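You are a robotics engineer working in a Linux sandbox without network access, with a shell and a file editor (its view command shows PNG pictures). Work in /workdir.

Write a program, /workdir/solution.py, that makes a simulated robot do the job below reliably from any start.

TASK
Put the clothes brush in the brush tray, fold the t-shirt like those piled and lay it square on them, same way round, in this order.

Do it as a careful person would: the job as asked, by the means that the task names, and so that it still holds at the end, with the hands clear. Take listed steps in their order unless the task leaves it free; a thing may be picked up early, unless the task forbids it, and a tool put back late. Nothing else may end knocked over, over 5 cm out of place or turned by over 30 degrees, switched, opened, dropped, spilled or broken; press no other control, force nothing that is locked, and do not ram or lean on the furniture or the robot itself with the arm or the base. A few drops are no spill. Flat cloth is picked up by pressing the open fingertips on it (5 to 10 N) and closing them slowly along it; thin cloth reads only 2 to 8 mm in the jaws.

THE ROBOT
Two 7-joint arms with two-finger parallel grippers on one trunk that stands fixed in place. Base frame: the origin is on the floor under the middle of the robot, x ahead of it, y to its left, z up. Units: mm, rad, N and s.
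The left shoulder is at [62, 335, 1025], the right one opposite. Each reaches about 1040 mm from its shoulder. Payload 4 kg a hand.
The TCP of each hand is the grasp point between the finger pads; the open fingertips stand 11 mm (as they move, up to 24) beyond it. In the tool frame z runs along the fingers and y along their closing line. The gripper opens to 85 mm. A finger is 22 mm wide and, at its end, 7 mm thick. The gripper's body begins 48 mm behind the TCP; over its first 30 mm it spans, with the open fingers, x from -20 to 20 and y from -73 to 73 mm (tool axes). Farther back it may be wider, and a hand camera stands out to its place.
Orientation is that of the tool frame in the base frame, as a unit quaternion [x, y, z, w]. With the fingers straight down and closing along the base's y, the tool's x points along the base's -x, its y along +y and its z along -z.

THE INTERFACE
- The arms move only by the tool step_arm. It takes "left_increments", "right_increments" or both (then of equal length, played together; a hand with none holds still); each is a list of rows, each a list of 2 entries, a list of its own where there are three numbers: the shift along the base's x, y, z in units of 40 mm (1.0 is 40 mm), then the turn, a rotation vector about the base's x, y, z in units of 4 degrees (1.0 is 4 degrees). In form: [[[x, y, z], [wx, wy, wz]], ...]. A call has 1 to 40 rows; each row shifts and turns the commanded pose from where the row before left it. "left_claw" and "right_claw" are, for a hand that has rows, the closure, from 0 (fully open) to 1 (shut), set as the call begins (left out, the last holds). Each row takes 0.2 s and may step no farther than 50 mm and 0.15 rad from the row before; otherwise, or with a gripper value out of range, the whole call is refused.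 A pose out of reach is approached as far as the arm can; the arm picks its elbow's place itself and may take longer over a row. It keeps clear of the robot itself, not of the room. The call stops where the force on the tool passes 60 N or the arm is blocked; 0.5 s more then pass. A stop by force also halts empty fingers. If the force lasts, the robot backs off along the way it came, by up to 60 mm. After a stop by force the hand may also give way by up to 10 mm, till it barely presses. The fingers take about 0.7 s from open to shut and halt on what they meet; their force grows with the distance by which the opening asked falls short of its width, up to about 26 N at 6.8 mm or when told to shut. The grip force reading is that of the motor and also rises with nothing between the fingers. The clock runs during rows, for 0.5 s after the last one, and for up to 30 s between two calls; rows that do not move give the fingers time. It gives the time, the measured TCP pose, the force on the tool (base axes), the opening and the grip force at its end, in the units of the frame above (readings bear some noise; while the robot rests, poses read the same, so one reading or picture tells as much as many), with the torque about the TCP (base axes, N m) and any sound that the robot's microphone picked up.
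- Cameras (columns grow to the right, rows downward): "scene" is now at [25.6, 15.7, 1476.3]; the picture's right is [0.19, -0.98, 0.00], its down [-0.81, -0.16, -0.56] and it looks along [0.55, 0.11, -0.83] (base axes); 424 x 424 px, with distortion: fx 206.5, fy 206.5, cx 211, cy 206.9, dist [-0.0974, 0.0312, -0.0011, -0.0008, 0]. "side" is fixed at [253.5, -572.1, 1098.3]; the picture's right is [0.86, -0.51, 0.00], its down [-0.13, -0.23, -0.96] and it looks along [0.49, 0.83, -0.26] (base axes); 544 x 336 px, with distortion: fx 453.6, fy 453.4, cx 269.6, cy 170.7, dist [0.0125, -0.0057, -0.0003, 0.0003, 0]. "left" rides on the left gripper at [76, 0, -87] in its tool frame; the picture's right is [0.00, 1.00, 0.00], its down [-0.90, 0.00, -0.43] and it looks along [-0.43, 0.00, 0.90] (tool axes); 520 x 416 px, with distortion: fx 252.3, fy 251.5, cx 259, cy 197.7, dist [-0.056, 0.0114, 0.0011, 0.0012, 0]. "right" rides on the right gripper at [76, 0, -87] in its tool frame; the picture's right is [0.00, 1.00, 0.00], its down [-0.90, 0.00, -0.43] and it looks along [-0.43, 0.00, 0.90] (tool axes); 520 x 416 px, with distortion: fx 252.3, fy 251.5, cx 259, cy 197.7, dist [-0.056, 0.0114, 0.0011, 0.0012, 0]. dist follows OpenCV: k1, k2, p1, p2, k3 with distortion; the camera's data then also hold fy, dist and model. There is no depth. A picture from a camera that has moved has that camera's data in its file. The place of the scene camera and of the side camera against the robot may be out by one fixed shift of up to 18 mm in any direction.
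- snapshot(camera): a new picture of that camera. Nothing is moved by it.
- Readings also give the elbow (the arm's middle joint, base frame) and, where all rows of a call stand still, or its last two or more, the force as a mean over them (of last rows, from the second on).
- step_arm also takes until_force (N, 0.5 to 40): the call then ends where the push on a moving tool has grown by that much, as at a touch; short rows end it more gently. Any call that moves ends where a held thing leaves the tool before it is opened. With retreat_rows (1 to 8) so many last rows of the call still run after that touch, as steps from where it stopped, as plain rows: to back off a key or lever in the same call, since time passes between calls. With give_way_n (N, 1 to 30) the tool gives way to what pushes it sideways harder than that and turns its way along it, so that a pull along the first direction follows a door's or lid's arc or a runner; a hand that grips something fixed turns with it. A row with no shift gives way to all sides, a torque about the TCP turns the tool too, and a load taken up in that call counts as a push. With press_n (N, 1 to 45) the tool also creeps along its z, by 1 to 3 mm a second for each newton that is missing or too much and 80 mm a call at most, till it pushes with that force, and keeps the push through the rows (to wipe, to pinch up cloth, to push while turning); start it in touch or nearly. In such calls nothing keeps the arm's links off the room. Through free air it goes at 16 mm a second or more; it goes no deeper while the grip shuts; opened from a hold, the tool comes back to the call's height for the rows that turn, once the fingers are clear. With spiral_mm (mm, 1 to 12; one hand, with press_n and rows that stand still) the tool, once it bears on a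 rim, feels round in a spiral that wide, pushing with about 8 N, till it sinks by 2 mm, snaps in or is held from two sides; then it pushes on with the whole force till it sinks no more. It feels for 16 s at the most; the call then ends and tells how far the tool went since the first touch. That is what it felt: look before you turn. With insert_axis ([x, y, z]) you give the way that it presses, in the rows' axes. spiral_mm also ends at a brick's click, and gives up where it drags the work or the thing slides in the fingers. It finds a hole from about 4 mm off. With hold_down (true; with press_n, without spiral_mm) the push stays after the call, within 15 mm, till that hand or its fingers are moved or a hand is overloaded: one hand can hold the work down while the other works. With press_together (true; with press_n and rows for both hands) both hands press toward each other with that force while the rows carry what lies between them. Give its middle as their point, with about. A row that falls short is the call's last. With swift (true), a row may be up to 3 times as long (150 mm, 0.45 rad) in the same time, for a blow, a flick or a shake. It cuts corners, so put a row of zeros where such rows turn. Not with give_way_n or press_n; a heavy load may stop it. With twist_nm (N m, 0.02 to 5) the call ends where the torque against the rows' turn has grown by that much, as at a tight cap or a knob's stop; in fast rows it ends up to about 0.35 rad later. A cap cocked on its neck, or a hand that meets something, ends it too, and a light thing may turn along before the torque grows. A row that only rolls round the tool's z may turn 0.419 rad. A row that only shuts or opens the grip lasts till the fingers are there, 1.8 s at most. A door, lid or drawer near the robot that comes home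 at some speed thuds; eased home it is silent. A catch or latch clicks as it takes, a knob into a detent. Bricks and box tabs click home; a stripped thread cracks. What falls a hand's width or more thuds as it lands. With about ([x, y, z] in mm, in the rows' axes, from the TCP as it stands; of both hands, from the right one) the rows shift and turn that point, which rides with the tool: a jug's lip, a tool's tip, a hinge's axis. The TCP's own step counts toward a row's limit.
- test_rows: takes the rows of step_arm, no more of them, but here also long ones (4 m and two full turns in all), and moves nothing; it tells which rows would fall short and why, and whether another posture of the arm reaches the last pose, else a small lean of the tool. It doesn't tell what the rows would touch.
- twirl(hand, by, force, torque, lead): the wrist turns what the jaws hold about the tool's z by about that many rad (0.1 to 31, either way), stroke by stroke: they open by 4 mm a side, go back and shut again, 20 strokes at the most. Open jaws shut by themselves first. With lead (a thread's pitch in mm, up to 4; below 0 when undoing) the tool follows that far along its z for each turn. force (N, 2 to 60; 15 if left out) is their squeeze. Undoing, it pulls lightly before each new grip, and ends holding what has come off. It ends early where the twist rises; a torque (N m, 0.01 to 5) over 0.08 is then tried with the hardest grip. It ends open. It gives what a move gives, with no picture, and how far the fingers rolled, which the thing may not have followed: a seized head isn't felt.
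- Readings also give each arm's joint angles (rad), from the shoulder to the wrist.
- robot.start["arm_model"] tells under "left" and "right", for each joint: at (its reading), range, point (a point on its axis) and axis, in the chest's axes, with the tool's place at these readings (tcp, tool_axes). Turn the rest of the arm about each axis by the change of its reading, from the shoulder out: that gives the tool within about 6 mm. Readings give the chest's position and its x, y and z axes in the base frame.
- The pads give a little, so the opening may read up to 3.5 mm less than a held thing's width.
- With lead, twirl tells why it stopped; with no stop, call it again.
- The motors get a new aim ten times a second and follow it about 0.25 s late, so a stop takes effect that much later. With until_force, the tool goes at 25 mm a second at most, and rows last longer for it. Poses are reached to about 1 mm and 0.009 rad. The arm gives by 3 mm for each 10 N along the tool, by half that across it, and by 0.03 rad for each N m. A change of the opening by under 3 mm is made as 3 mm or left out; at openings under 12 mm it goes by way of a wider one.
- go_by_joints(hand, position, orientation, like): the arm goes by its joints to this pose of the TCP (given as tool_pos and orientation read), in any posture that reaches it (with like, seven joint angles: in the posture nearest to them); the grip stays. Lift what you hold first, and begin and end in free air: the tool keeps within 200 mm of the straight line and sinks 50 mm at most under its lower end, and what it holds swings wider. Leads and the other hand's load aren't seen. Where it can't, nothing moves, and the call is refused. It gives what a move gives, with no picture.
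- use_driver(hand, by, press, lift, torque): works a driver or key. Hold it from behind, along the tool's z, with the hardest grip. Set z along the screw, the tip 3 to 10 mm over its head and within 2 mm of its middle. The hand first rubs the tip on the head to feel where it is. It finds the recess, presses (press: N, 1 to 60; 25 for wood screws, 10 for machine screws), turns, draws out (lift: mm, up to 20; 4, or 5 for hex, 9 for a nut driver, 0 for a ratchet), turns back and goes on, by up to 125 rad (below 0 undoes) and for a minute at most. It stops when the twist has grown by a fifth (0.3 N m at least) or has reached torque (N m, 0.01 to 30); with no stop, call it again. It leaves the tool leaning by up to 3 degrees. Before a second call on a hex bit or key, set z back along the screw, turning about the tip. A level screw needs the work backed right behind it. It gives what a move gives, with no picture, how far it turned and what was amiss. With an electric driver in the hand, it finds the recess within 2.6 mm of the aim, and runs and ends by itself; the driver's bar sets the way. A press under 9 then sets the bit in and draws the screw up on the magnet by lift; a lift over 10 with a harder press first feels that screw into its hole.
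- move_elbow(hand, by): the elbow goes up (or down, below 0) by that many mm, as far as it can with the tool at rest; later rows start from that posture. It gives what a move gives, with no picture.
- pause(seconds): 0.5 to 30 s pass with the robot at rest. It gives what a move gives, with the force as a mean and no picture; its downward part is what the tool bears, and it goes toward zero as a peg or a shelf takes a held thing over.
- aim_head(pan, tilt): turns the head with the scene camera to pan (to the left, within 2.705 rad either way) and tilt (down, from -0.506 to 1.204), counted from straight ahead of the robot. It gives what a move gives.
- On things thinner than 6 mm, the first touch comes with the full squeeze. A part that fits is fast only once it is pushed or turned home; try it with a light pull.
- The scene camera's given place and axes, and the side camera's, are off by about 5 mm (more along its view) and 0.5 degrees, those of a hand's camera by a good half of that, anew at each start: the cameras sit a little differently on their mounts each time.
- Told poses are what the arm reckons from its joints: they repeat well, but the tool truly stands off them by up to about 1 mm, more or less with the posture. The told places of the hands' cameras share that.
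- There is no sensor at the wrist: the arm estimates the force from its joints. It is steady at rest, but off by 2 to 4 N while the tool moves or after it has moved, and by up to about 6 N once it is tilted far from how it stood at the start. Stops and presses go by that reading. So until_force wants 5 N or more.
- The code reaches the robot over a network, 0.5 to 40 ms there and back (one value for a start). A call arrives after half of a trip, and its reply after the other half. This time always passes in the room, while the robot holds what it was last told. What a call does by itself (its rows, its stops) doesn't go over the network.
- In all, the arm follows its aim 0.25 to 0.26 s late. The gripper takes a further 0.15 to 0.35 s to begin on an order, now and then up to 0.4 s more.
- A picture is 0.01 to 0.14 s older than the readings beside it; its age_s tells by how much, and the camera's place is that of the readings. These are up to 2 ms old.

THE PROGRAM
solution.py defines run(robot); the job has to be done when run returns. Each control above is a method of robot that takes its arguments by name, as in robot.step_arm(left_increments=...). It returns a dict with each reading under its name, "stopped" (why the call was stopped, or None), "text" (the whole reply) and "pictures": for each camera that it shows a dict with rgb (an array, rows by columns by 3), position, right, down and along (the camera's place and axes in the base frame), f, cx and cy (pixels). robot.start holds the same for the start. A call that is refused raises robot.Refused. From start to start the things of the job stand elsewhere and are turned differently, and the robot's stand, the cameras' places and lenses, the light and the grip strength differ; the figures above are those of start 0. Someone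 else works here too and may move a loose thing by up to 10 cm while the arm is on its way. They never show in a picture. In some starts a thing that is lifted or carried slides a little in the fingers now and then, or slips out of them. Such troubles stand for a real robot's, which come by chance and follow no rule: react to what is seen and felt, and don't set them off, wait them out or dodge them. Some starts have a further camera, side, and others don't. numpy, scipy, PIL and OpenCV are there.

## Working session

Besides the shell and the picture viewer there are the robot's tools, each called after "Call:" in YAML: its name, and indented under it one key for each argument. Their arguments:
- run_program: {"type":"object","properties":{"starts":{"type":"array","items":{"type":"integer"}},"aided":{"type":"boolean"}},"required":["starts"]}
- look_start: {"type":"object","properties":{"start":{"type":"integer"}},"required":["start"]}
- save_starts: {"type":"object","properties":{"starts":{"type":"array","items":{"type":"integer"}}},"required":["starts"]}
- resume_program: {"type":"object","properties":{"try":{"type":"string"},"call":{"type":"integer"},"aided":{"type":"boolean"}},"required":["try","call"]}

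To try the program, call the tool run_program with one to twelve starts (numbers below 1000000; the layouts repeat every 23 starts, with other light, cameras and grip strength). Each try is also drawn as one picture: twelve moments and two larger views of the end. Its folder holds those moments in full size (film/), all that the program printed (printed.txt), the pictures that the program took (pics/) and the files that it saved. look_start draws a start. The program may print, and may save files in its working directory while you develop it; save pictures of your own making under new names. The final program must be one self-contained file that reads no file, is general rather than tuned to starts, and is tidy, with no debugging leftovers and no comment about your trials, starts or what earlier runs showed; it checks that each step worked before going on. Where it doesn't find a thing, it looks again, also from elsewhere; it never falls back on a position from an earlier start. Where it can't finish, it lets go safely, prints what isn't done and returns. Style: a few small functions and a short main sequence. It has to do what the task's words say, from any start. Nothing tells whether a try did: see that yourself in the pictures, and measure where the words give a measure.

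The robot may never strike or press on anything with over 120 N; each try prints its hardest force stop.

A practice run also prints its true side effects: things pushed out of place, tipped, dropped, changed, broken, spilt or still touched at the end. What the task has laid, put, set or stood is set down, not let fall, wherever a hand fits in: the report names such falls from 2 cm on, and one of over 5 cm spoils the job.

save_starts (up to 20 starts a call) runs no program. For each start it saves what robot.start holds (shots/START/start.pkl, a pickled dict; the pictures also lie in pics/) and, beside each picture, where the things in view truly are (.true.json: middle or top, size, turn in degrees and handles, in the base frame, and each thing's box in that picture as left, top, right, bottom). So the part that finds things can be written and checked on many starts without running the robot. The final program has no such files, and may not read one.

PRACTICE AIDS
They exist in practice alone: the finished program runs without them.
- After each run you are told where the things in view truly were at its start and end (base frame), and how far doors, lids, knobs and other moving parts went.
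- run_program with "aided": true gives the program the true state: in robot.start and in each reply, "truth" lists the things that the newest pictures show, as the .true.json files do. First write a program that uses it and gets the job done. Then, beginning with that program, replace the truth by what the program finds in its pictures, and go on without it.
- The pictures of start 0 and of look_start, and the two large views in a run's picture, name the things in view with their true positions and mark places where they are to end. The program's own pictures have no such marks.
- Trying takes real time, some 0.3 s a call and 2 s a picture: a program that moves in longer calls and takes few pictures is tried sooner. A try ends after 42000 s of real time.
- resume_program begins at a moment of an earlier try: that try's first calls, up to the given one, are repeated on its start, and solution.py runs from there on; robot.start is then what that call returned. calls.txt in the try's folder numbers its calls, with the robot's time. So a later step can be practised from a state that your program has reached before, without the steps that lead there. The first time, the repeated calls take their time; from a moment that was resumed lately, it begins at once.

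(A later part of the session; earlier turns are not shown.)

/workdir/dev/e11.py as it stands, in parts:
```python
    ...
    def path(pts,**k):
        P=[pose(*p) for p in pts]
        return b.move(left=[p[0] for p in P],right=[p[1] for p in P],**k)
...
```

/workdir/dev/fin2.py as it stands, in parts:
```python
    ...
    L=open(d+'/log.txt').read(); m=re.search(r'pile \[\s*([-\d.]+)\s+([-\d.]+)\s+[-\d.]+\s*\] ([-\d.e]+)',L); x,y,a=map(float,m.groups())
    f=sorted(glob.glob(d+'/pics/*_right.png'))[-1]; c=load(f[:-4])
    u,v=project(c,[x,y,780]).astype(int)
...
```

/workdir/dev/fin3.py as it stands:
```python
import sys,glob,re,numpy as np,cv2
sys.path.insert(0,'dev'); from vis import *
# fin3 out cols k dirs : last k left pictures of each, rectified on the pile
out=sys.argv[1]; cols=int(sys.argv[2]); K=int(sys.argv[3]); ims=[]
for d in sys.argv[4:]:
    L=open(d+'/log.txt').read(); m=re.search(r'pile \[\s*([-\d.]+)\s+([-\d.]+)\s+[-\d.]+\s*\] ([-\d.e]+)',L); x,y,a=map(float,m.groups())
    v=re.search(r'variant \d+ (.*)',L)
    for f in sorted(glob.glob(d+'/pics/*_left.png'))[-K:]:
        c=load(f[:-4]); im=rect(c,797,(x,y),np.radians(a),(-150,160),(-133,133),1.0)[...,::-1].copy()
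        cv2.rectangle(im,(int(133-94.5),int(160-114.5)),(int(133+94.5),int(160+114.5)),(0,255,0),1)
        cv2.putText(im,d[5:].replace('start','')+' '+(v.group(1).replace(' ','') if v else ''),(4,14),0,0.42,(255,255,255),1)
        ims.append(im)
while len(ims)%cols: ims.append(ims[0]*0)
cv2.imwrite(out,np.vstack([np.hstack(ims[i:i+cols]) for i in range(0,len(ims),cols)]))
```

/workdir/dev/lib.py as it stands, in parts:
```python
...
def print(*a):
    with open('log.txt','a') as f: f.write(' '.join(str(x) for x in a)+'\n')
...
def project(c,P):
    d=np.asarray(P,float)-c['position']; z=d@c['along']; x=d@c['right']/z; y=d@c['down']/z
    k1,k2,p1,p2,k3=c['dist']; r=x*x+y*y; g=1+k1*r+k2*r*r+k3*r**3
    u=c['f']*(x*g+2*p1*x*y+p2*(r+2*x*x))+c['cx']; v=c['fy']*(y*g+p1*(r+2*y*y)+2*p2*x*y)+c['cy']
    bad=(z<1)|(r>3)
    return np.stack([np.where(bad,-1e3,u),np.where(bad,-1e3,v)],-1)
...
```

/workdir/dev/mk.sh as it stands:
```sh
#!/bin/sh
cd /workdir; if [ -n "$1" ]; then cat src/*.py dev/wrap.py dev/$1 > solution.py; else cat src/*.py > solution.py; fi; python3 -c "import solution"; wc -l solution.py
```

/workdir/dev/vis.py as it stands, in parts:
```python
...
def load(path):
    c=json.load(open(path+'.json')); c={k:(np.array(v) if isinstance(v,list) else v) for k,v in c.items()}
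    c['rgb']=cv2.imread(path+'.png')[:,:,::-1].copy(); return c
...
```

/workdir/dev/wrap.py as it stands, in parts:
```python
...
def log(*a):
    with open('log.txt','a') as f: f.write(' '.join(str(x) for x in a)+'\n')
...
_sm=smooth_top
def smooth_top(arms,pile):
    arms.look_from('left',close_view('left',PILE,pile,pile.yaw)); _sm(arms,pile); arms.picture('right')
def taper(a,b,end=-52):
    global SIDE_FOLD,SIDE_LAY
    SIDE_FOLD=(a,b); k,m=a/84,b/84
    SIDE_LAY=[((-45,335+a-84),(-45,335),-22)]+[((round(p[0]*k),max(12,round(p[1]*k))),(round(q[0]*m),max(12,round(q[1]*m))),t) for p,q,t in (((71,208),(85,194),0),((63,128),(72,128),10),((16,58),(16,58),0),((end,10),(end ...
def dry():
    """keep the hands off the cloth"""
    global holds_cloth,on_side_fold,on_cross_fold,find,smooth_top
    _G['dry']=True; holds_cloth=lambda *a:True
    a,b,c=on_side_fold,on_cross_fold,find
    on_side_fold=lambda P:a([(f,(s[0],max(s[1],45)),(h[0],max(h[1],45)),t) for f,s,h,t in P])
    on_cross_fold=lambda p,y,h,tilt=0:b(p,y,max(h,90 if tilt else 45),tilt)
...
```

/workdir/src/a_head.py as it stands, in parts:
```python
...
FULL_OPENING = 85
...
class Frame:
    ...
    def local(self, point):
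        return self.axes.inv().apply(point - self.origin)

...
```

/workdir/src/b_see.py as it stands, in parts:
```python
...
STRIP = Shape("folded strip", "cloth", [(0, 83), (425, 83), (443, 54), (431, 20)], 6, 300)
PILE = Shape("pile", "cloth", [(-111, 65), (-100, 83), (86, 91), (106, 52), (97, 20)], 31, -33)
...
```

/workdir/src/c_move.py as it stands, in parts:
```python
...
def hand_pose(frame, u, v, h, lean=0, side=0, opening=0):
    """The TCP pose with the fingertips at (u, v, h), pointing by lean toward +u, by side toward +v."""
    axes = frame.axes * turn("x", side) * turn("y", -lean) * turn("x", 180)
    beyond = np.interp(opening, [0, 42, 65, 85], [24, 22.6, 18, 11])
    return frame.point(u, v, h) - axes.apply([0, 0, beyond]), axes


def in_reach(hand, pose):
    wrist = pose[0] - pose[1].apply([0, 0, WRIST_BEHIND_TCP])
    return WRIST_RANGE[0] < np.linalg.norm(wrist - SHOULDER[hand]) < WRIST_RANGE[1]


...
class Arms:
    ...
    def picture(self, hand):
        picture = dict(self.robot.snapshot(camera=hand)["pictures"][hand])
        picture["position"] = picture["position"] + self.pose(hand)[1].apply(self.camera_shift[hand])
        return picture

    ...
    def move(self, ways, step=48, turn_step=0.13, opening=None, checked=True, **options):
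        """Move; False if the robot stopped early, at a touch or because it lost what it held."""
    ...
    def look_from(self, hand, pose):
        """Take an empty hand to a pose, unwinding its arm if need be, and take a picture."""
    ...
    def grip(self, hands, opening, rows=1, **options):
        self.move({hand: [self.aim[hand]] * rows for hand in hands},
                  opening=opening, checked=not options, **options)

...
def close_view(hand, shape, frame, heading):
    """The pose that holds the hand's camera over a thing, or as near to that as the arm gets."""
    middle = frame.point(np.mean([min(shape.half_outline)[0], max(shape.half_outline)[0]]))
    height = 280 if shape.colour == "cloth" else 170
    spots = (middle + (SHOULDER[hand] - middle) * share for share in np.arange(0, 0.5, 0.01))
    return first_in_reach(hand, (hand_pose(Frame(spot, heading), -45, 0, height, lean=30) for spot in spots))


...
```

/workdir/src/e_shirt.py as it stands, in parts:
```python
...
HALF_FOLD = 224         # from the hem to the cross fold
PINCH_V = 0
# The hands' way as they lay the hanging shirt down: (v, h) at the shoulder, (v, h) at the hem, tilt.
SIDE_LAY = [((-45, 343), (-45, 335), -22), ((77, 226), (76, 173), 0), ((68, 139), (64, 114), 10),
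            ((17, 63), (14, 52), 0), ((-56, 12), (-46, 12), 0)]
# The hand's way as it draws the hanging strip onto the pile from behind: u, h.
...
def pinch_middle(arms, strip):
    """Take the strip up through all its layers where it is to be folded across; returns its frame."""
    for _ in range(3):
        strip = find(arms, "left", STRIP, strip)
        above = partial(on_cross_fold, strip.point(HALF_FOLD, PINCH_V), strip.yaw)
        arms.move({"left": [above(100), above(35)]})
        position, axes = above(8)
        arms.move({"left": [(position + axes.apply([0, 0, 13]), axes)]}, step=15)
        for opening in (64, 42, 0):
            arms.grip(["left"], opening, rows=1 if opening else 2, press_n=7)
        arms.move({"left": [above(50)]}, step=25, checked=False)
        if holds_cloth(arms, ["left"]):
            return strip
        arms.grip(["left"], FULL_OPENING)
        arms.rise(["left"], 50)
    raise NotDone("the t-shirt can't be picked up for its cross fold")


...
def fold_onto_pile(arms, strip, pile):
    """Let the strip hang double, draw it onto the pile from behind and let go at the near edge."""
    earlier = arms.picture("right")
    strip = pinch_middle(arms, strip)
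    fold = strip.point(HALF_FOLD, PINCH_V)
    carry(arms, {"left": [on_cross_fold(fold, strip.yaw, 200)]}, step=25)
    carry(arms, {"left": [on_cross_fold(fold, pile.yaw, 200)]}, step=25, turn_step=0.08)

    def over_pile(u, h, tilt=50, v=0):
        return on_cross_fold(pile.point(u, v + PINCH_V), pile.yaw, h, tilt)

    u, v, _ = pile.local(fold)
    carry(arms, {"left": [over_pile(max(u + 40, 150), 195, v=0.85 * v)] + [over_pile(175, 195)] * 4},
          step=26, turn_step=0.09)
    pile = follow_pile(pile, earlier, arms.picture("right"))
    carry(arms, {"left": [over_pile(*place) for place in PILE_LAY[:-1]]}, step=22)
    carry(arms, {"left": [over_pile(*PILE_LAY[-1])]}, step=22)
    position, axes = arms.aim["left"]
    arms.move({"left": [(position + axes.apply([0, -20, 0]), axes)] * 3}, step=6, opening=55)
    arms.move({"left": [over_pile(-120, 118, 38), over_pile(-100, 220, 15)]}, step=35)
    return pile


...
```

```bash
cd /workdir; cat > dev/rep.sh <<'E'
#!/bin/sh
for d in "$@"; do echo "$d $(grep -h variant $d/log.txt | cut -c9-) $(grep -h STRIP $d/log.txt | tail -1 | sed 's/ mid \[[^]]*\]//; s/, /,/g') pinch $(grep -h '^grip/pinch_middle' $d/log.txt | tail -1 | grep -o ' w[0-9][0-9.]*') $(cat $d/printed.txt)"; echo "      $(grep -h '^   truth' $d/log.txt | tail -1 | sed "s/, /,/g; s/[()']//g") $(grep -h 'see pile' $d/log.txt | tail -1)"; done
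E
chmod +x dev/rep.sh; D=$(for n in 0 11 13 8 3 10 14 18 19 21 22 6; do echo runs/026_start$n; done); dev/rep.sh $D; python3 dev/fin3.py pics/f.png 6 1 $D; grep -h FINAL runs/026_start0/log.txt
```

```text
runs/026_start0 0 (91, 75, 0)   STRIP w [161,160,165,167,171,172,179] u -1 479 logo -0.7 flaps [[10,-3,2],[8,-9,7],[361,29,4],[345,-67,1],[429,1,2]] 767.0 pinch  w6.8 
         truth own_corners,[[108,11,66],[122,-9,52],[37,56,54],[37,-38,54]] neck,[96,18,67] centre,[-1,4,57] 820.0 0.25   see pile 0.7 [541. 633.] 1.0 err [3. 2.] 1.0
runs/026_start11 11 (91, 75, 0)   STRIP w [163,164,162,160,161,162,163] u 0 479 logo 2.2 flaps [[2,11,2],[8,-16,1],[359,32,5],[312,-45,1],[427,14,2]] 767.0 pinch  w7.4 
         truth own_corners,[[112,14,66],[114,-20,51],[28,41,55],[19,-69,53]] neck,[95,23,63] centre,[-2,1,57] 822.0 0.24   see pile 0.73 [640. 509.] -14.5 err [9.3 4.2] -1.5
runs/026_start13 13 (91, 75, -4)   STRIP w [147,156,165,173,173,177,179] u 1 437 logo 1.5 flaps [[19,-19,1],[5,-12,2],[338,2,5],[339,-56,1],[428,-5,7]] 767.0 pinch  w6.0 
         truth own_corners,[[91,-38,56],[102,-14,51],[23,6,60],[26,-64,57]] neck,[92,-40,64] centre,[-4,-12,57] 821.0 0.25   see pile 0.72 [693. 619.] -7.0 err [ 3.2 -8.6] 1.0
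runs/026_start8 8 (91, 75, -4)   STRIP w [173,163,144,150,156,159,159] u -1 438 logo 5.3 flaps [[6,27,2],[7,-1,2],[356,20,6],[316,-51,1],[425,14,8]] 773.0 pinch  w7.5 
         truth own_corners,[[106,4,65],[101,-8,59],[29,17,56],[16,-82,47]] neck,[94,2,68] centre,[-6,-8,57] 820.0 0.23   see pile 0.76 [682. 614.] -10.0 err [ 6.4 -2. ] -1.0
runs/026_start3 3 (93, 71, 0)   STRIP w [158,159,166,172,174,182,186] u 1 439 logo -0.5 flaps [[10,-5,2],[8,-12,5],[361,39,4],[341,-48,1],[425,5,9]] 764.0 pinch  w6.9 Not done: the t-shirt doesn't lie square on the pile
         truth own_corners,[[102,27,73],[132,-39,9],[71,58,60],[45,-12,49]] neck,[93,37,71] centre,[7,14,55] 818.0 0.27   see pile 0.62 [651. 608.] 26.5 err [5.4 8.5] -0.5
runs/026_start10 10 (93, 71, 0)   STRIP w [141,149,160,170,175,183,188] u 2 479 logo -0.4 flaps [[26,-20,1],[9,-14,2],[358,31,5],[347,-50,1],[430,-3,2]] 763.0 pinch  w7.2 
         truth own_corners,[[96,0,53],[105,-15,57],[29,56,56],[35,-46,51]] neck,[95,-17,58] centre,[-3,0,56] 827.0 0.24   see pile 0.84 [565. 696.] 7.5 err [2.1 0.7] 0.5
runs/026_start14 14 (93, 71, -4)   STRIP w [160,160,165,171,171,178,181] u 1 479 logo -1.9 flaps [[13,-2,2],[12,-13,7],[365,39,5],[335,-51,1],[429,0,2]] 765.0 pinch  w6.8 
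         truth own_corners,[[108,-9,66],[102,-30,52],[40,28,59],[7,-67,56]] neck,[95,-35,54] centre,[-3,-13,57] 825.0 0.24   see pile 0.69 [662. 511.] 3.5 err [  3.2 -11.3] -0.5
runs/026_start18 18 (93, 71, -4)   STRIP w [136,145,157,168,171,176,175] u 2 436 logo -2.3 flaps [[19,-24,1],[10,-2,6],[365,37,5],[340,-47,1],[427,5,5]] 766.0 pinch  w8.4 
         truth own_corners,[[122,-13,57],[102,-24,58],[47,22,59],[77,-16,66]] neck,[97,-11,71] centre,[6,-2,59] 827.0 0.25   see pile 0.76 [693. 613.] -19.0 err [3.2 0.1] 2.0
runs/026_start19 19 (89, 74, 0)   STRIP w [148,152,156,158,159,161,160] u 2 479 logo -0.1 flaps [[10,-9,1],[5,-8,6],[356,34,6],[316,-26,1],[428,11,2]] 767.0 pinch  w8.4 
         truth own_corners,[[106,-4,61],[103,-2,55],[26,33,58],[4,-53,50]] neck,[94,-1,63] centre,[-6,-3,57] 821.0 0.23   see pile 0.84 [687. 546.] 31.5 err [ 4.2 -2.6] -0.5
runs/026_start21 21 (89, 74, 0)   STRIP w [145,154,161,169,167,173,177] u 2 438 logo -3.5 flaps [[20,-15,1],[5,1,4],[351,21,5],[342,-53,1],[429,-6,2]] 765.0 pinch  w6.9 
         truth own_corners,[[101,-5,63],[99,-5,52],[25,8,61],[8,-66,50]] neck,[97,-39,59] centre,[-5,-8,57] 825.0 0.24   see pile 0.76 [710. 573.] 10.0 err [ 5.  -7.8] 2.0
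runs/026_start22 22 (89, 74, -4)   STRIP w [149,154,161,166,170,169,173] u 1 438 logo -3.9 flaps [[14,-10,1],[6,-7,4],[356,21,5],[342,-54,1],[429,-9,2]] 764.0 pinch  w8.0 
         truth own_corners,[[95,-13,63],[104,-1,52],[32,9,59],[19,-71,48]] neck,[97,-39,52] centre,[-3,-8,55] 820.0 0.25   see pile 0.75 [598. 703.] 10.0 err [ 5.3 -9.2] -1.0
runs/026_start6 6 (89, 74, -4)   STRIP w [160,158,161,165,167,171,171] u 0 479 logo -8.5 flaps [[14,-1,2],[7,-10,2],[355,29,5],[337,-51,1],[428,-7,2]] 767.0 pinch  w7.2 
         truth own_corners,[[103,-12,66],[101,-16,51],[38,52,50],[54,-26,54]] neck,[97,-29,62] centre,[-1,-6,57] 822.0 0.24   see pile 0.66 [563. 549.] 23.5 err [  3.5 -10.8] -3.5
FINAL {'name': 'orange camp t-shirt', 'centre': [537.0, 635.0, 797.0], 'corners': [[617.0, 735.0, 788.0], [433.0, 707.0, 789.0], [467.0, 546.0, 801.0], [660.0, 587.0, 794.0]], 'top_z': 820.0, 'own_corners': [[646.0, 642.0, 806.0], [660.0, 622.0, 792.0], [575.0, 687.0, 794.0], [575.0, 593.0, 794.0]], 'lies_open': 0.25, 'neck': [634.0, 649.0, 807.0]}
```

View /workdir/pics/f.png

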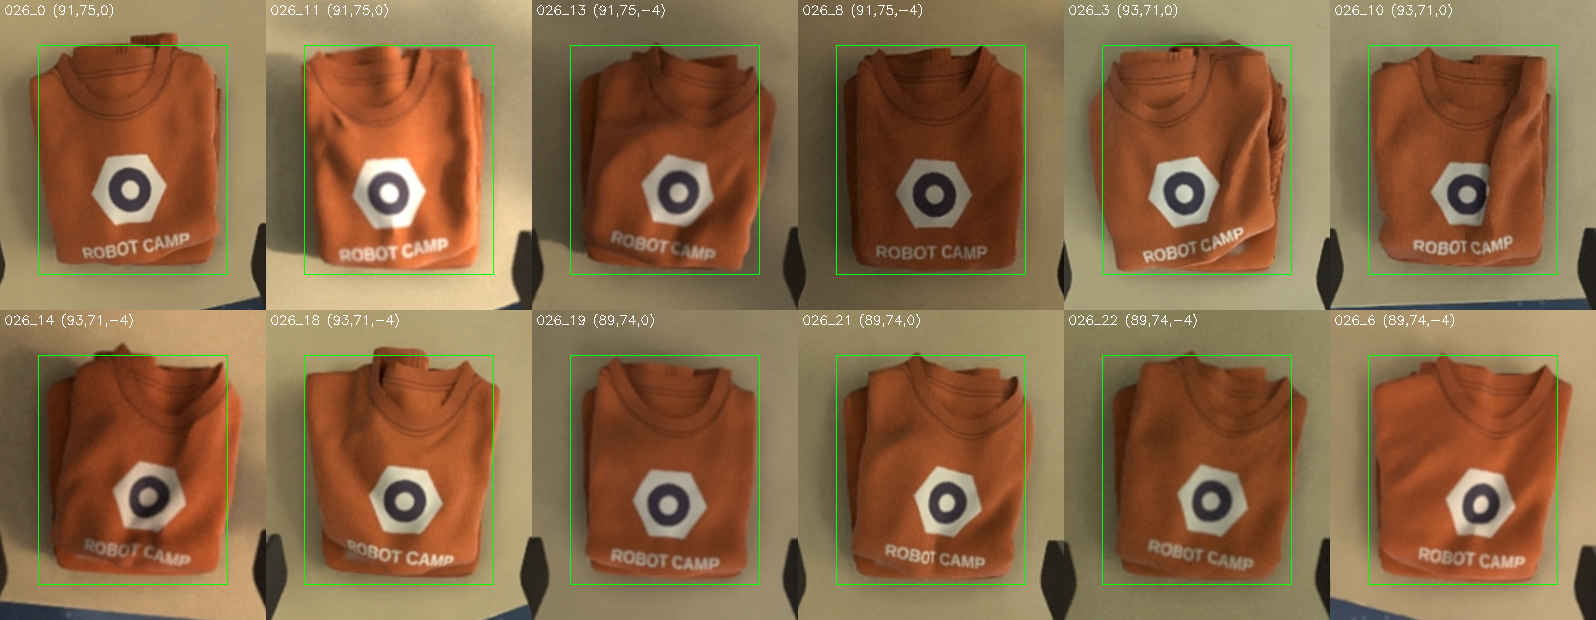

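```bash
cd /workdir; ls runs/026_start13/pics | grep png | tail -8 | tr '\n' ' '; cat > dev/hang.py <<'E'
import sys,glob,re,numpy as np,cv2
sys.path.insert(0,'dev'); from vis import *
out=sys.argv[1]; k=int(sys.argv[2]); ims=[]
for d in sys.argv[3:]:
    L=open(d+'/log.txt').read(); m=re.search(r'pile \[\s*([-\d.]+)\s+([-\d.]+)\s+[-\d.]+\s*\] ([-\d.e]+)',L); x,y,a=map(float,m.groups()); a=np.radians(a)
    f=sorted(glob.glob(d+'/pics/*_right.png'))[k]; c=load(f[:-4])
    u,v=project(c,[x+175*np.cos(a),y+175*np.sin(a),860]).astype(int)
    im=c['rgb'][max(0,v-50):v+50,u-42:u+42,::-1]; im=cv2.resize(im,(266,316),interpolation=cv2.INTER_CUBIC)
    cv2.putText(im,d[5:],(5,15),0,0.5,(255,255,255),1)
    ims.append(im)
while len(ims)%6: ims.append(ims[0]*0)
cv2.imwrite(out,np.vstack([np.hstack(ims[i:i+6]) for i in range(0,len(ims),6)]))
E
D=$(for n in 0 11 13 8 3 10 14 18 19 21 22 6; do echo runs/026_start$n; done); python3 dev/hang.py pics/h.png -2 $D; python3 dev/fin3.py pics/f.png 6 2 runs/026_start{0,3,10,13,21,18}
```

```text
056_right.png 070_left.png 071_right.png 074_left.png 087_right.png 095_left.png 102_right.png 104_left.png 
```

View /workdir/pics/h.png

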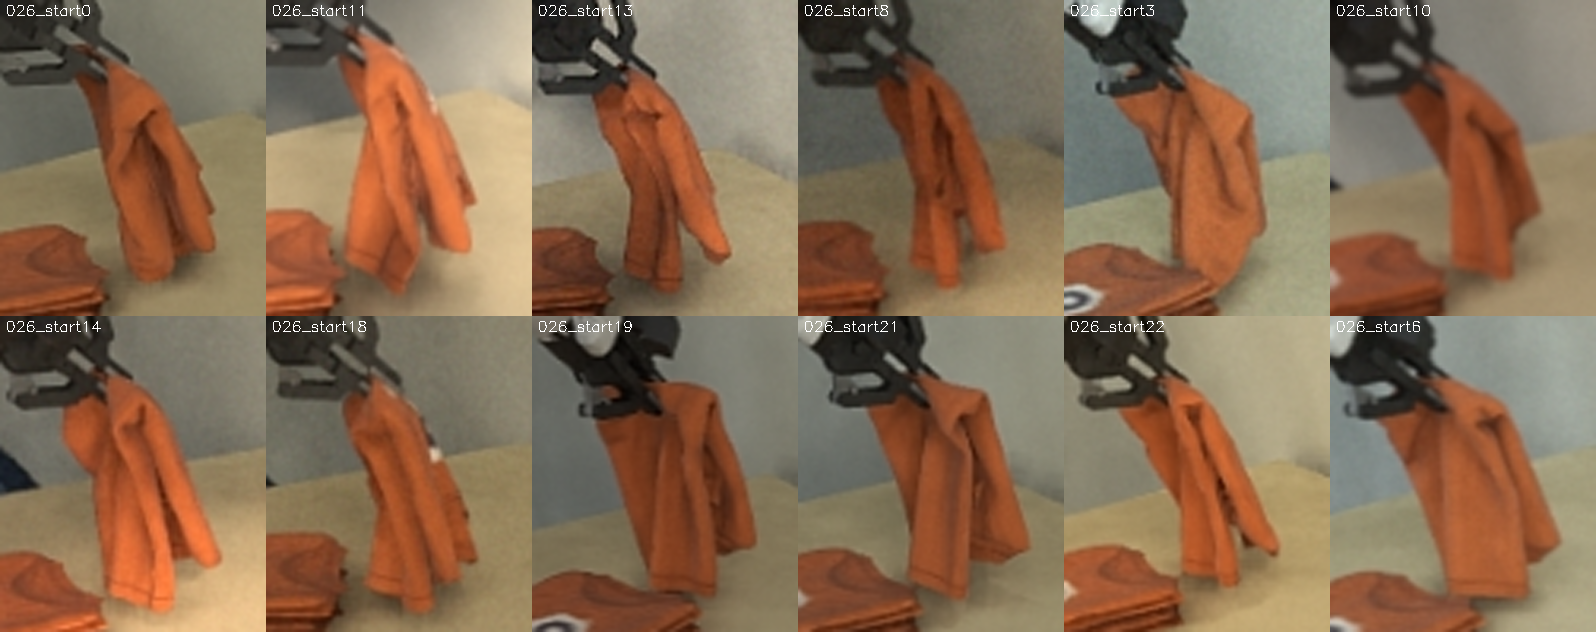

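View /workdir/pics/f.png

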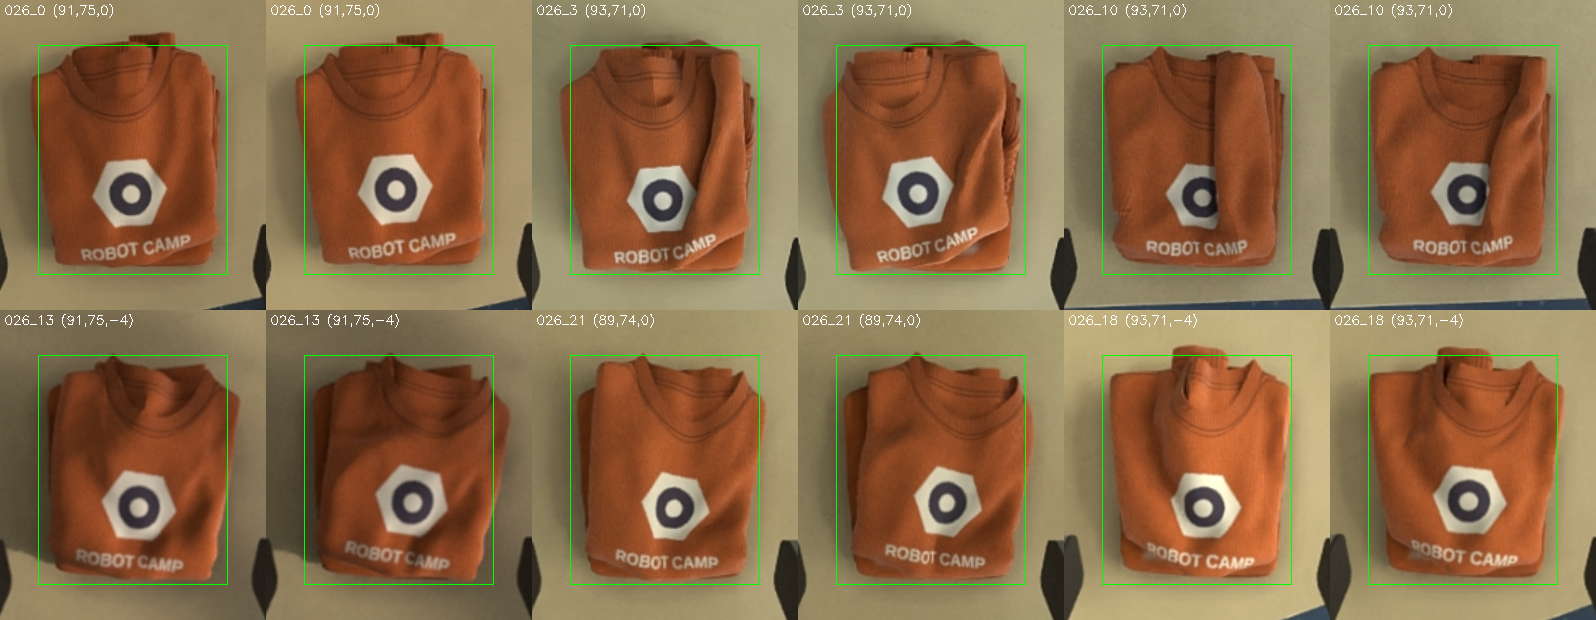

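```bash
cd /workdir; python3 - <<'E'
import re,glob,numpy as np
for n in (0,11,13,8,3,10,14,18,19,21,22,6):
    L=open(f'runs/026_start{n}/log.txt').read(); x,y,a=map(float,re.search(r'pile \[\s*([-\d.]+)\s+([-\d.]+)\s+[-\d.]+\s*\] ([-\d.e]+)',L).groups()); a=np.radians(a)
    t=eval(re.search(r'FINAL (.*)',L).group(1)); c=np.array(t['corners']); R=np.array([[np.cos(a),-np.sin(a)],[np.sin(a),np.cos(a)]])
    print(n,np.c_[(c[:,:2]-[x,y])@R,c[:,2]-740].round().astype(int).tolist())
s=open('src/e_shirt.py').read()
s=s.replace('''        position, axes = above(8)
        arms.move({"left": [(position + axes.apply([0, 0, 13]), axes)]}, step=15)
        for opening in (64, 42, 0):
            arms.grip(["left"], opening, rows=1 if opening else 2, press_n=7)
        arms.move({"left": [above(50)]}, step=25, checked=False)
''','''        for openings in GATHERS:
            position, axes = above(8)
            arms.move({"left": [(position + axes.apply([0, 0, 13]), axes)]}, step=15)
            for opening in openings:
                arms.grip(["left"], opening, rows=1 if opening else 2, press_n=7)
            arms.move({"left": [above(40 if opening else 50)]}, step=25, checked=False)
            if opening:
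                arms.grip(["left"], FULL_OPENING)
            arms.picture("right")
''').replace("PINCH_V = 0\n","PINCH_V = 0\nGATHERS = [(64, 42, 0)]\nDEEP = 0\n")
s=s.replace("strip.yaw, 200)","strip.yaw, 200 - DEEP)").replace("pile.yaw, 200)","pile.yaw, 200 - DEEP)").replace("150), 195,","150), 195 - DEEP,").replace("over_pile(175, 195)","over_pile(175, 195 - DEEP)")
open('src/e_shirt.py','w').write(s)
s=open('dev/wrap.py').read()
s=s.replace("_sm(arms,pile); arms.picture('right')","""_sm(arms,pile)
    arms.look_from('left',close_view('left',PILE,pile,pile.yaw)); d=pile.local(np.array(_G['cloth']['neck']))[1]+4
    if abs(d)>8:
        lean = next((a for a in range(60) if in_reach("left", hand_pose(pile, 55, 20, 130, a))), 60)
        P=lambda v,h: hand_pose(pile,55,v,h,lean,opening=60)
        arms.move({'left':[P(d*.7,130),P(d*.7,70),P(d*.7,55)]},step=30,opening=60); arms.move({'left':[P(-d*.1,55)]},step=6); arms.move({'left':[P(-d*.1,130)]},step=30); log('dragged',d)
    arms.picture('right')
def deep(g):
    global GATHERS,DEEP,PILE_LAY
    GATHERS=[g,(64,42,0)]; DEEP=d=round((85-g[-1])*0.42)
    PILE_LAY=[(110,195-d),(75,180-d),(30+d/2,135-d/2),(-15+d,100),(-74+d,60)]""")
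open('dev/wrap.py','w').write(s)
E
cat > dev/v1.py <<'E'
def variant(n):
    global PINCH_V,HALF_FOLD
    a,b=(64,45),(64,42,20)
    V={0:(90,88,a),11:(90,88,a),13:(90,88,a),8:(90,88,b),3:(90,88,b),10:(90,88,b),14:(87,82,a),18:(87,82,a),19:(87,82,a),21:(87,82,b),22:(87,82,b),6:(87,82,b)}[n]
    taper(*V[:2]); deep(V[2]); log('variant',n,V)
E
dev/mk.sh v1.py
```

```text
0 [[79, 104, 48], [-105, 76, 49], [-71, -85, 61], [122, -44, 54]]
11 [[111, 72, 52], [-93, 74, 63], [-76, -77, 70], [113, -73, 45]]
13 [[95, 64, 46], [-84, 77, 51], [-104, -77, 60], [68, -119, 30]]
8 [[107, 68, 43], [-100, 64, 50], [-101, -76, 66], [85, -92, 46]]
3 [[139, -38, 17], [68, 118, 24], [-107, 81, 51], [-60, -77, 57]]
10 [[100, 82, 55], [-90, 79, 58], [-95, -73, 57], [107, -82, 42]]
14 [[116, 39, 45], [-75, 85, 49], [-101, -77, 74], [73, -114, 34]]
18 [[97, 96, 54], [-66, 77, 49], [-93, -70, 59], [85, -99, 55]]
19 [[108, -69, 42], [113, 59, 44], [-83, 79, 69], [-97, -75, 61]]
21 [[105, 62, 48], [-80, 77, 52], [-102, -80, 51], [101, -92, 43]]
22 [[108, 54, 54], [-81, 84, 52], [-105, -72, 53], [77, -116, 40]]
6 [[87, -113, 57], [85, 86, 49], [-83, 70, 51], [-104, -71, 54]]
601 solution.py
```

Call:
run_program:
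  starts: [0,11,13,8,3,10,14,18,19,21,22,6]
  aided: true

```text
start 0: the program ran to its end; ended at 168 s after 96 calls; force stops 0; side effects: none; picture: runs/027_start0/film.png
truly, at the start (base frame, mm): clothes brush middle [692.0, 77.0, 754.0], turned 13.0 degrees; brush tray top [717.0, -78.0, 744.0], turned 9.0 degrees; orange camp t-shirt middle [704.0, 292.0, 742.0], its own corners (two of the hem, then the upper outer ends) [[441.0, 403.0, 742.0], [515.0, 78.0, 742.0], [872.0, 71.0, 743.0], [760.0, 563.0, 743.0]], the middle of its top edge [901.0, 337.0, 742.0], 100% lying open; folded camp t-shirt middle [538.0, 631.0, 771.0], turned -90.0 degrees; folded camp t-shirt middle [537.0, 620.0, 750.0], turned -92.0 degrees; brush tray middle [717.0, -78.0, 754.0], turned 9.0 degrees
truly, at the end (base frame, mm): clothes brush middle [717.0, -79.0, 758.0], turned 8.0 degrees; brush tray top [717.0, -78.0, 744.0], turned 9.0 degrees; orange camp t-shirt middle [537.0, 623.0, 796.0], its own corners (two of the hem, then the upper outer ends) [[648.0, 617.0, 801.0], [648.0, 563.0, 801.0], [552.0, 665.0, 797.0], [566.0, 564.0, 795.0]], the middle of its top edge [635.0, 631.0, 806.0], 24% lying open; folded camp t-shirt middle [538.0, 627.0, 771.0], turned -91.0 degrees; folded camp t-shirt middle [536.0, 617.0, 750.0], turned -94.0 degrees; brush tray middle [717.0, -78.0, 754.0], turned 9.0 degrees

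start 11: the program ran to its end; ended at 161 s after 96 calls; force stops 0; side effects: none; picture: runs/027_start11/film.png
truly, at the start (base frame, mm): clothes brush middle [670.0, -102.0, 754.0], turned -3.0 degrees; brush tray top [715.0, -234.0, 744.0], turned -19.0 degrees; orange camp t-shirt middle [751.0, 144.0, 742.0], its own corners (two of the hem, then the upper outer ends) [[501.0, 282.0, 742.0], [540.0, -49.0, 742.0], [895.0, -94.0, 743.0], [835.0, 408.0, 743.0]], the middle of its top edge [952.0, 167.0, 742.0], 100% lying open; brush tray middle [715.0, -234.0, 754.0], turned -19.0 degrees; folded camp t-shirt middle [630.0, 507.0, 771.0], turned -103.0 degrees; folded camp t-shirt middle [626.0, 501.0, 750.0], turned -105.0 degrees
truly, at the end (base frame, mm): clothes brush middle [717.0, -234.0, 758.0], turned -18.0 degrees; brush tray top [715.0, -234.0, 744.0], turned -19.0 degrees; orange camp t-shirt middle [634.0, 503.0, 796.0], its own corners (two of the hem, then the upper outer ends) [[760.0, 498.0, 793.0], [752.0, 454.0, 788.0], [658.0, 537.0, 795.0], [632.0, 437.0, 800.0]], the middle of its top edge [723.0, 499.0, 808.0], 24% lying open; folded camp t-shirt middle [630.0, 507.0, 771.0], turned -103.0 degrees; folded camp t-shirt middle [626.0, 501.0, 750.0], turned -105.0 degrees; brush tray middle [715.0, -234.0, 754.0], turned -19.0 degrees

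start 13: the program ran to its end; ended at 167 s after 96 calls; force stops 0; side effects: none; picture: runs/027_start13/film.png
truly, at the start (base frame, mm): clothes brush middle [623.0, 0.0, 754.0], turned 11.0 degrees; brush tray top [634.0, -180.0, 744.0], turned -13.0 degrees; orange camp t-shirt middle [735.0, 208.0, 742.0], its own corners (two of the hem, then the upper outer ends) [[488.0, 351.0, 742.0], [521.0, 20.0, 742.0], [874.0, -32.0, 743.0], [825.0, 470.0, 743.0]], the middle of its top edge [937.0, 228.0, 742.0], 100% lying open; brush tray middle [634.0, -180.0, 754.0], turned -13.0 degrees
truly, at the end (base frame, mm): clothes brush middle [635.0, -179.0, 758.0], turned -13.0 degrees; brush tray top [634.0, -180.0, 744.0], turned -13.0 degrees; orange camp t-shirt middle [691.0, 630.0, 798.0], its own corners (two of the hem, then the upper outer ends) [[800.0, 630.0, 795.0], [804.0, 558.0, 782.0], [715.0, 663.0, 795.0], [703.0, 564.0, 783.0]], the middle of its top edge [782.0, 607.0, 815.0], 24% lying open; folded camp t-shirt middle [691.0, 630.0, 771.0], turned -98.0 degrees; folded camp t-shirt middle [688.0, 619.0, 750.0], turned -100.0 degrees; brush tray middle [634.0, -180.0, 754.0], turned -13.0 degrees

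start 8: the program ran to its end; ended at 154 s after 96 calls; force stops 0; side effects: none; picture: runs/027_start8/film.png
truly, at the start (base frame, mm): clothes brush middle [602.0, -40.0, 754.0], turned 12.0 degrees; brush tray top [659.0, -199.0, 744.0], turned -20.0 degrees; orange camp t-shirt middle [733.0, 205.0, 742.0], its own corners (two of the hem, then the upper outer ends) [[489.0, 352.0, 742.0], [516.0, 20.0, 742.0], [869.0, -37.0, 743.0], [827.0, 466.0, 743.0]], the middle of its top edge [935.0, 222.0, 742.0], 100% lying open; brush tray middle [659.0, -199.0, 754.0], turned -20.0 degrees
truly, at the end (base frame, mm): clothes brush middle [660.0, -200.0, 758.0], turned -19.0 degrees; brush tray top [659.0, -199.0, 744.0], turned -20.0 degrees; orange camp t-shirt middle [670.0, 618.0, 796.0], its own corners (two of the hem, then the upper outer ends) [[775.0, 604.0, 803.0], [778.0, 593.0, 796.0], [693.0, 633.0, 796.0], [694.0, 551.0, 792.0]], the middle of its top edge [767.0, 604.0, 805.0], 24% lying open; folded camp t-shirt middle [676.0, 617.0, 771.0], turned -99.0 degrees; folded camp t-shirt middle [673.0, 608.0, 750.0], turned -102.0 degrees; brush tray middle [659.0, -199.0, 754.0], turned -20.0 degrees

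start 3: the program ran to its end; ended at 167 s after 97 calls; force stops 0; side effects: none; picture: runs/027_start3/film.png
truly, at the start (base frame, mm): clothes brush middle [636.0, -42.0, 754.0], turned 30.0 degrees; brush tray top [724.0, -218.0, 744.0], turned 23.0 degrees; orange camp t-shirt middle [757.0, 196.0, 742.0], its own corners (two of the hem, then the upper outer ends) [[501.0, 323.0, 742.0], [554.0, -5.0, 742.0], [910.0, -35.0, 743.0], [830.0, 463.0, 743.0]], the middle of its top edge [957.0, 228.0, 742.0], 100% lying open; brush tray middle [724.0, -218.0, 754.0], turned 23.0 degrees
truly, at the end (base frame, mm): clothes brush middle [726.0, -217.0, 758.0], turned 23.0 degrees; brush tray top [724.0, -218.0, 744.0], turned 23.0 degrees; orange camp t-shirt middle [649.0, 597.0, 799.0], its own corners (two of the hem, then the upper outer ends) [[747.0, 645.0, 807.0], [756.0, 649.0, 792.0], [653.0, 610.0, 808.0], [691.0, 543.0, 793.0]], the middle of its top edge [730.0, 648.0, 808.0], 23% lying open; folded camp t-shirt middle [650.0, 598.0, 771.0], turned -63.0 degrees; folded camp t-shirt middle [652.0, 594.0, 750.0], turned -65.0 degrees; brush tray middle [724.0, -218.0, 754.0], turned 23.0 degrees

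start 10: the program ran to its end; ended at 166 s after 94 calls; force stops 0; side effects: none; picture: runs/027_start10/film.png
truly, at the start (base frame, mm): clothes brush middle [693.0, 130.0, 754.0], turned -8.0 degrees; brush tray top [665.0, -57.0, 744.0], turned 47.0 degrees; orange camp t-shirt middle [731.0, 349.0, 742.0], its own corners (two of the hem, then the upper outer ends) [[475.0, 475.0, 742.0], [531.0, 147.0, 742.0], [887.0, 120.0, 743.0], [802.0, 617.0, 743.0]], the middle of its top edge [931.0, 383.0, 742.0], 100% lying open; brush tray middle [665.0, -57.0, 754.0], turned 47.0 degrees
truly, at the end (base frame, mm): clothes brush middle [666.0, -54.0, 758.0], turned 47.0 degrees; brush tray top [665.0, -57.0, 744.0], turned 47.0 degrees; orange camp t-shirt middle [561.0, 699.0, 796.0], its own corners (two of the hem, then the upper outer ends) [[667.0, 723.0, 809.0], [692.0, 683.0, 791.0], [570.0, 727.0, 799.0], [592.0, 648.0, 792.0]], the middle of its top edge [659.0, 702.0, 813.0], 25% lying open; folded camp t-shirt middle [563.0, 695.0, 771.0], turned -83.0 degrees; folded camp t-shirt middle [563.0, 684.0, 750.0], turned -86.0 degrees; brush tray middle [665.0, -57.0, 754.0], turned 47.0 degrees

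start 14: the program ran to its end; ended at 163 s after 98 calls; force stops 0; side effects: none; picture: runs/027_start14/film.png
truly, at the start (base frame, mm): clothes brush middle [688.0, -88.0, 754.0], turned 13.0 degrees; brush tray top [720.0, -232.0, 744.0], turned -34.0 degrees; orange camp t-shirt middle [760.0, 140.0, 742.0], its own corners (two of the hem, then the upper outer ends) [[531.0, 310.0, 742.0], [526.0, -23.0, 742.0], [871.0, -114.0, 743.0], [879.0, 391.0, 743.0]], the middle of its top edge [963.0, 137.0, 742.0], 100% lying open; brush tray middle [720.0, -232.0, 754.0], turned -34.0 degrees; folded camp t-shirt middle [658.0, 522.0, 771.0], turned -86.0 degrees; folded camp t-shirt middle [660.0, 517.0, 750.0], turned -88.0 degrees
truly, at the end (base frame, mm): clothes brush middle [721.0, -234.0, 758.0], turned -33.0 degrees; brush tray top [720.0, -232.0, 744.0], turned -34.0 degrees; orange camp t-shirt middle [655.0, 517.0, 796.0], its own corners (two of the hem, then the upper outer ends) [[773.0, 533.0, 800.0], [777.0, 495.0, 806.0], [678.0, 561.0, 800.0], [654.0, 464.0, 790.0]], the middle of its top edge [746.0, 539.0, 803.0], 24% lying open; folded camp t-shirt middle [658.0, 520.0, 771.0], turned -87.0 degrees; folded camp t-shirt middle [660.0, 514.0, 750.0], turned -89.0 degrees; brush tray middle [720.0, -232.0, 754.0], turned -34.0 degrees

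start 18: the program ran to its end; ended at 159 s after 93 calls; force stops 0; side effects: none; picture: runs/027_start18/film.png
truly, at the start (base frame, mm): clothes brush middle [625.0, -28.0, 754.0], turned -8.0 degrees; brush tray top [631.0, -175.0, 744.0], turned 39.0 degrees; orange camp t-shirt middle [767.0, 203.0, 742.0], its own corners (two of the hem, then the upper outer ends) [[536.0, 369.0, 742.0], [535.0, 36.0, 742.0], [882.0, -50.0, 743.0], [882.0, 455.0, 743.0]], the middle of its top edge [970.0, 203.0, 742.0], 100% lying open; brush tray middle [631.0, -175.0, 754.0], turned 39.0 degrees
truly, at the end (base frame, mm): clothes brush middle [633.0, -174.0, 758.0], turned 39.0 degrees; brush tray top [631.0, -175.0, 744.0], turned 39.0 degrees; orange camp t-shirt middle [690.0, 617.0, 796.0], its own corners (two of the hem, then the upper outer ends) [[791.0, 571.0, 808.0], [796.0, 557.0, 796.0], [723.0, 670.0, 805.0], [691.0, 567.0, 791.0]], the middle of its top edge [779.0, 582.0, 808.0], 26% lying open; folded camp t-shirt middle [690.0, 614.0, 771.0], turned -111.0 degrees; folded camp t-shirt middle [685.0, 611.0, 750.0], turned -114.0 degrees; brush tray middle [631.0, -175.0, 754.0], turned 39.0 degrees

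start 19: the program ran to its end; ended at 158 s after 98 calls; force stops 0; side effects: none; picture: runs/027_start19/film.png
truly, at the start (base frame, mm): clothes brush middle [664.0, -68.0, 754.0], turned 7.0 degrees; brush tray top [720.0, -276.0, 744.0], turned -30.0 degrees; orange camp t-shirt middle [744.0, 150.0, 742.0], its own corners (two of the hem, then the upper outer ends) [[491.0, 281.0, 742.0], [539.0, -48.0, 742.0], [894.0, -84.0, 743.0], [822.0, 416.0, 743.0]], the middle of its top edge [945.0, 179.0, 742.0], 100% lying open; brush tray middle [720.0, -276.0, 754.0], turned -30.0 degrees
truly, at the end (base frame, mm): clothes brush middle [722.0, -277.0, 758.0], turned -31.0 degrees; brush tray top [720.0, -276.0, 744.0], turned -30.0 degrees; orange camp t-shirt middle [684.0, 551.0, 796.0], its own corners (two of the hem, then the upper outer ends) [[767.0, 633.0, 794.0], [805.0, 592.0, 783.0], [666.0, 607.0, 798.0], [733.0, 530.0, 791.0]], the middle of its top edge [749.0, 613.0, 807.0], 25% lying open; folded camp t-shirt middle [682.0, 546.0, 771.0], turned -58.0 degrees; folded camp t-shirt middle [685.0, 538.0, 750.0], turned -61.0 degrees; brush tray middle [720.0, -276.0, 754.0], turned -30.0 degrees

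start 21: the program ran to its end; ended at 157 s after 94 calls; force stops 0; side effects: none; picture: runs/027_start21/film.png
truly, at the start (base frame, mm): clothes brush middle [676.0, -89.0, 754.0], turned -1.0 degrees; brush tray top [682.0, -225.0, 744.0], turned -5.0 degrees; orange camp t-shirt middle [746.0, 174.0, 742.0], its own corners (two of the hem, then the upper outer ends) [[490.0, 300.0, 742.0], [544.0, -28.0, 742.0], [900.0, -56.0, 743.0], [817.0, 442.0, 743.0]], the middle of its top edge [945.0, 207.0, 742.0], 100% lying open; brush tray middle [682.0, -225.0, 754.0], turned -5.0 degrees
truly, at the end (base frame, mm): clothes brush middle [684.0, -225.0, 758.0], turned -6.0 degrees; brush tray top [682.0, -225.0, 744.0], turned -5.0 degrees; orange camp t-shirt middle [698.0, 580.0, 800.0], its own corners (two of the hem, then the upper outer ends) [[792.0, 592.0, 796.0], [827.0, 573.0, 792.0], [709.0, 638.0, 809.0], [722.0, 519.0, 795.0]], the middle of its top edge [796.0, 583.0, 804.0], 24% lying open; folded camp t-shirt middle [704.0, 580.0, 771.0], turned -82.0 degrees; folded camp t-shirt middle [704.0, 570.0, 750.0], turned -84.0 degrees; brush tray middle [682.0, -225.0, 754.0], turned -5.0 degrees

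start 22: the program ran to its end; ended at 163 s after 97 calls; force stops 0; side effects: none; picture: runs/027_start22/film.png
truly, at the start (base frame, mm): clothes brush middle [677.0, 38.0, 754.0], turned -9.0 degrees; brush tray top [673.0, -84.0, 744.0], turned 17.0 degrees; orange camp t-shirt middle [719.0, 303.0, 742.0], its own corners (two of the hem, then the upper outer ends) [[454.0, 411.0, 742.0], [532.0, 87.0, 742.0], [889.0, 84.0, 743.0], [771.0, 575.0, 743.0]], the middle of its top edge [916.0, 350.0, 742.0], 100% lying open; brush tray middle [673.0, -84.0, 754.0], turned 17.0 degrees
truly, at the end (base frame, mm): clothes brush middle [673.0, -83.0, 758.0], turned 16.0 degrees; brush tray top [673.0, -84.0, 744.0], turned 17.0 degrees; orange camp t-shirt middle [579.0, 712.0, 798.0], its own corners (two of the hem, then the upper outer ends) [[685.0, 746.0, 798.0], [684.0, 741.0, 791.0], [594.0, 762.0, 801.0], [601.0, 652.0, 790.0]], the middle of its top edge [679.0, 717.0, 800.0], 23% lying open; folded camp t-shirt middle [591.0, 711.0, 771.0], turned -79.0 degrees; folded camp t-shirt middle [592.0, 699.0, 750.0], turned -82.0 degrees; brush tray middle [673.0, -84.0, 754.0], turned 17.0 degrees

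start 6: the program ran to its end; ended at 158 s after 94 calls; force stops 0; side effects: none; picture: runs/027_start6/film.png
truly, at the start (base frame, mm): clothes brush middle [628.0, -39.0, 754.0], turned 22.0 degrees; brush tray top [683.0, -145.0, 744.0], turned 5.0 degrees; orange camp t-shirt middle [735.0, 231.0, 742.0], its own corners (two of the hem, then the upper outer ends) [[471.0, 339.0, 742.0], [548.0, 15.0, 742.0], [905.0, 12.0, 743.0], [788.0, 503.0, 743.0]], the middle of its top edge [932.0, 278.0, 742.0], 100% lying open; folded camp t-shirt middle [555.0, 557.0, 771.0], turned -63.0 degrees; folded camp t-shirt middle [557.0, 555.0, 750.0], turned -66.0 degrees; brush tray middle [683.0, -145.0, 754.0], turned 5.0 degrees
truly, at the end (base frame, mm): clothes brush middle [683.0, -143.0, 758.0], turned 5.0 degrees; brush tray top [683.0, -145.0, 744.0], turned 5.0 degrees; orange camp t-shirt middle [548.0, 554.0, 798.0], its own corners (two of the hem, then the upper outer ends) [[636.0, 615.0, 803.0], [661.0, 604.0, 790.0], [535.0, 616.0, 803.0], [591.0, 512.0, 796.0]], the middle of its top edge [634.0, 594.0, 804.0], 24% lying open; folded camp t-shirt middle [555.0, 557.0, 771.0], turned -63.0 degrees; folded camp t-shirt middle [557.0, 555.0, 750.0], turned -66.0 degrees; brush tray middle [683.0, -145.0, 754.0], turned 5.0 degrees
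```

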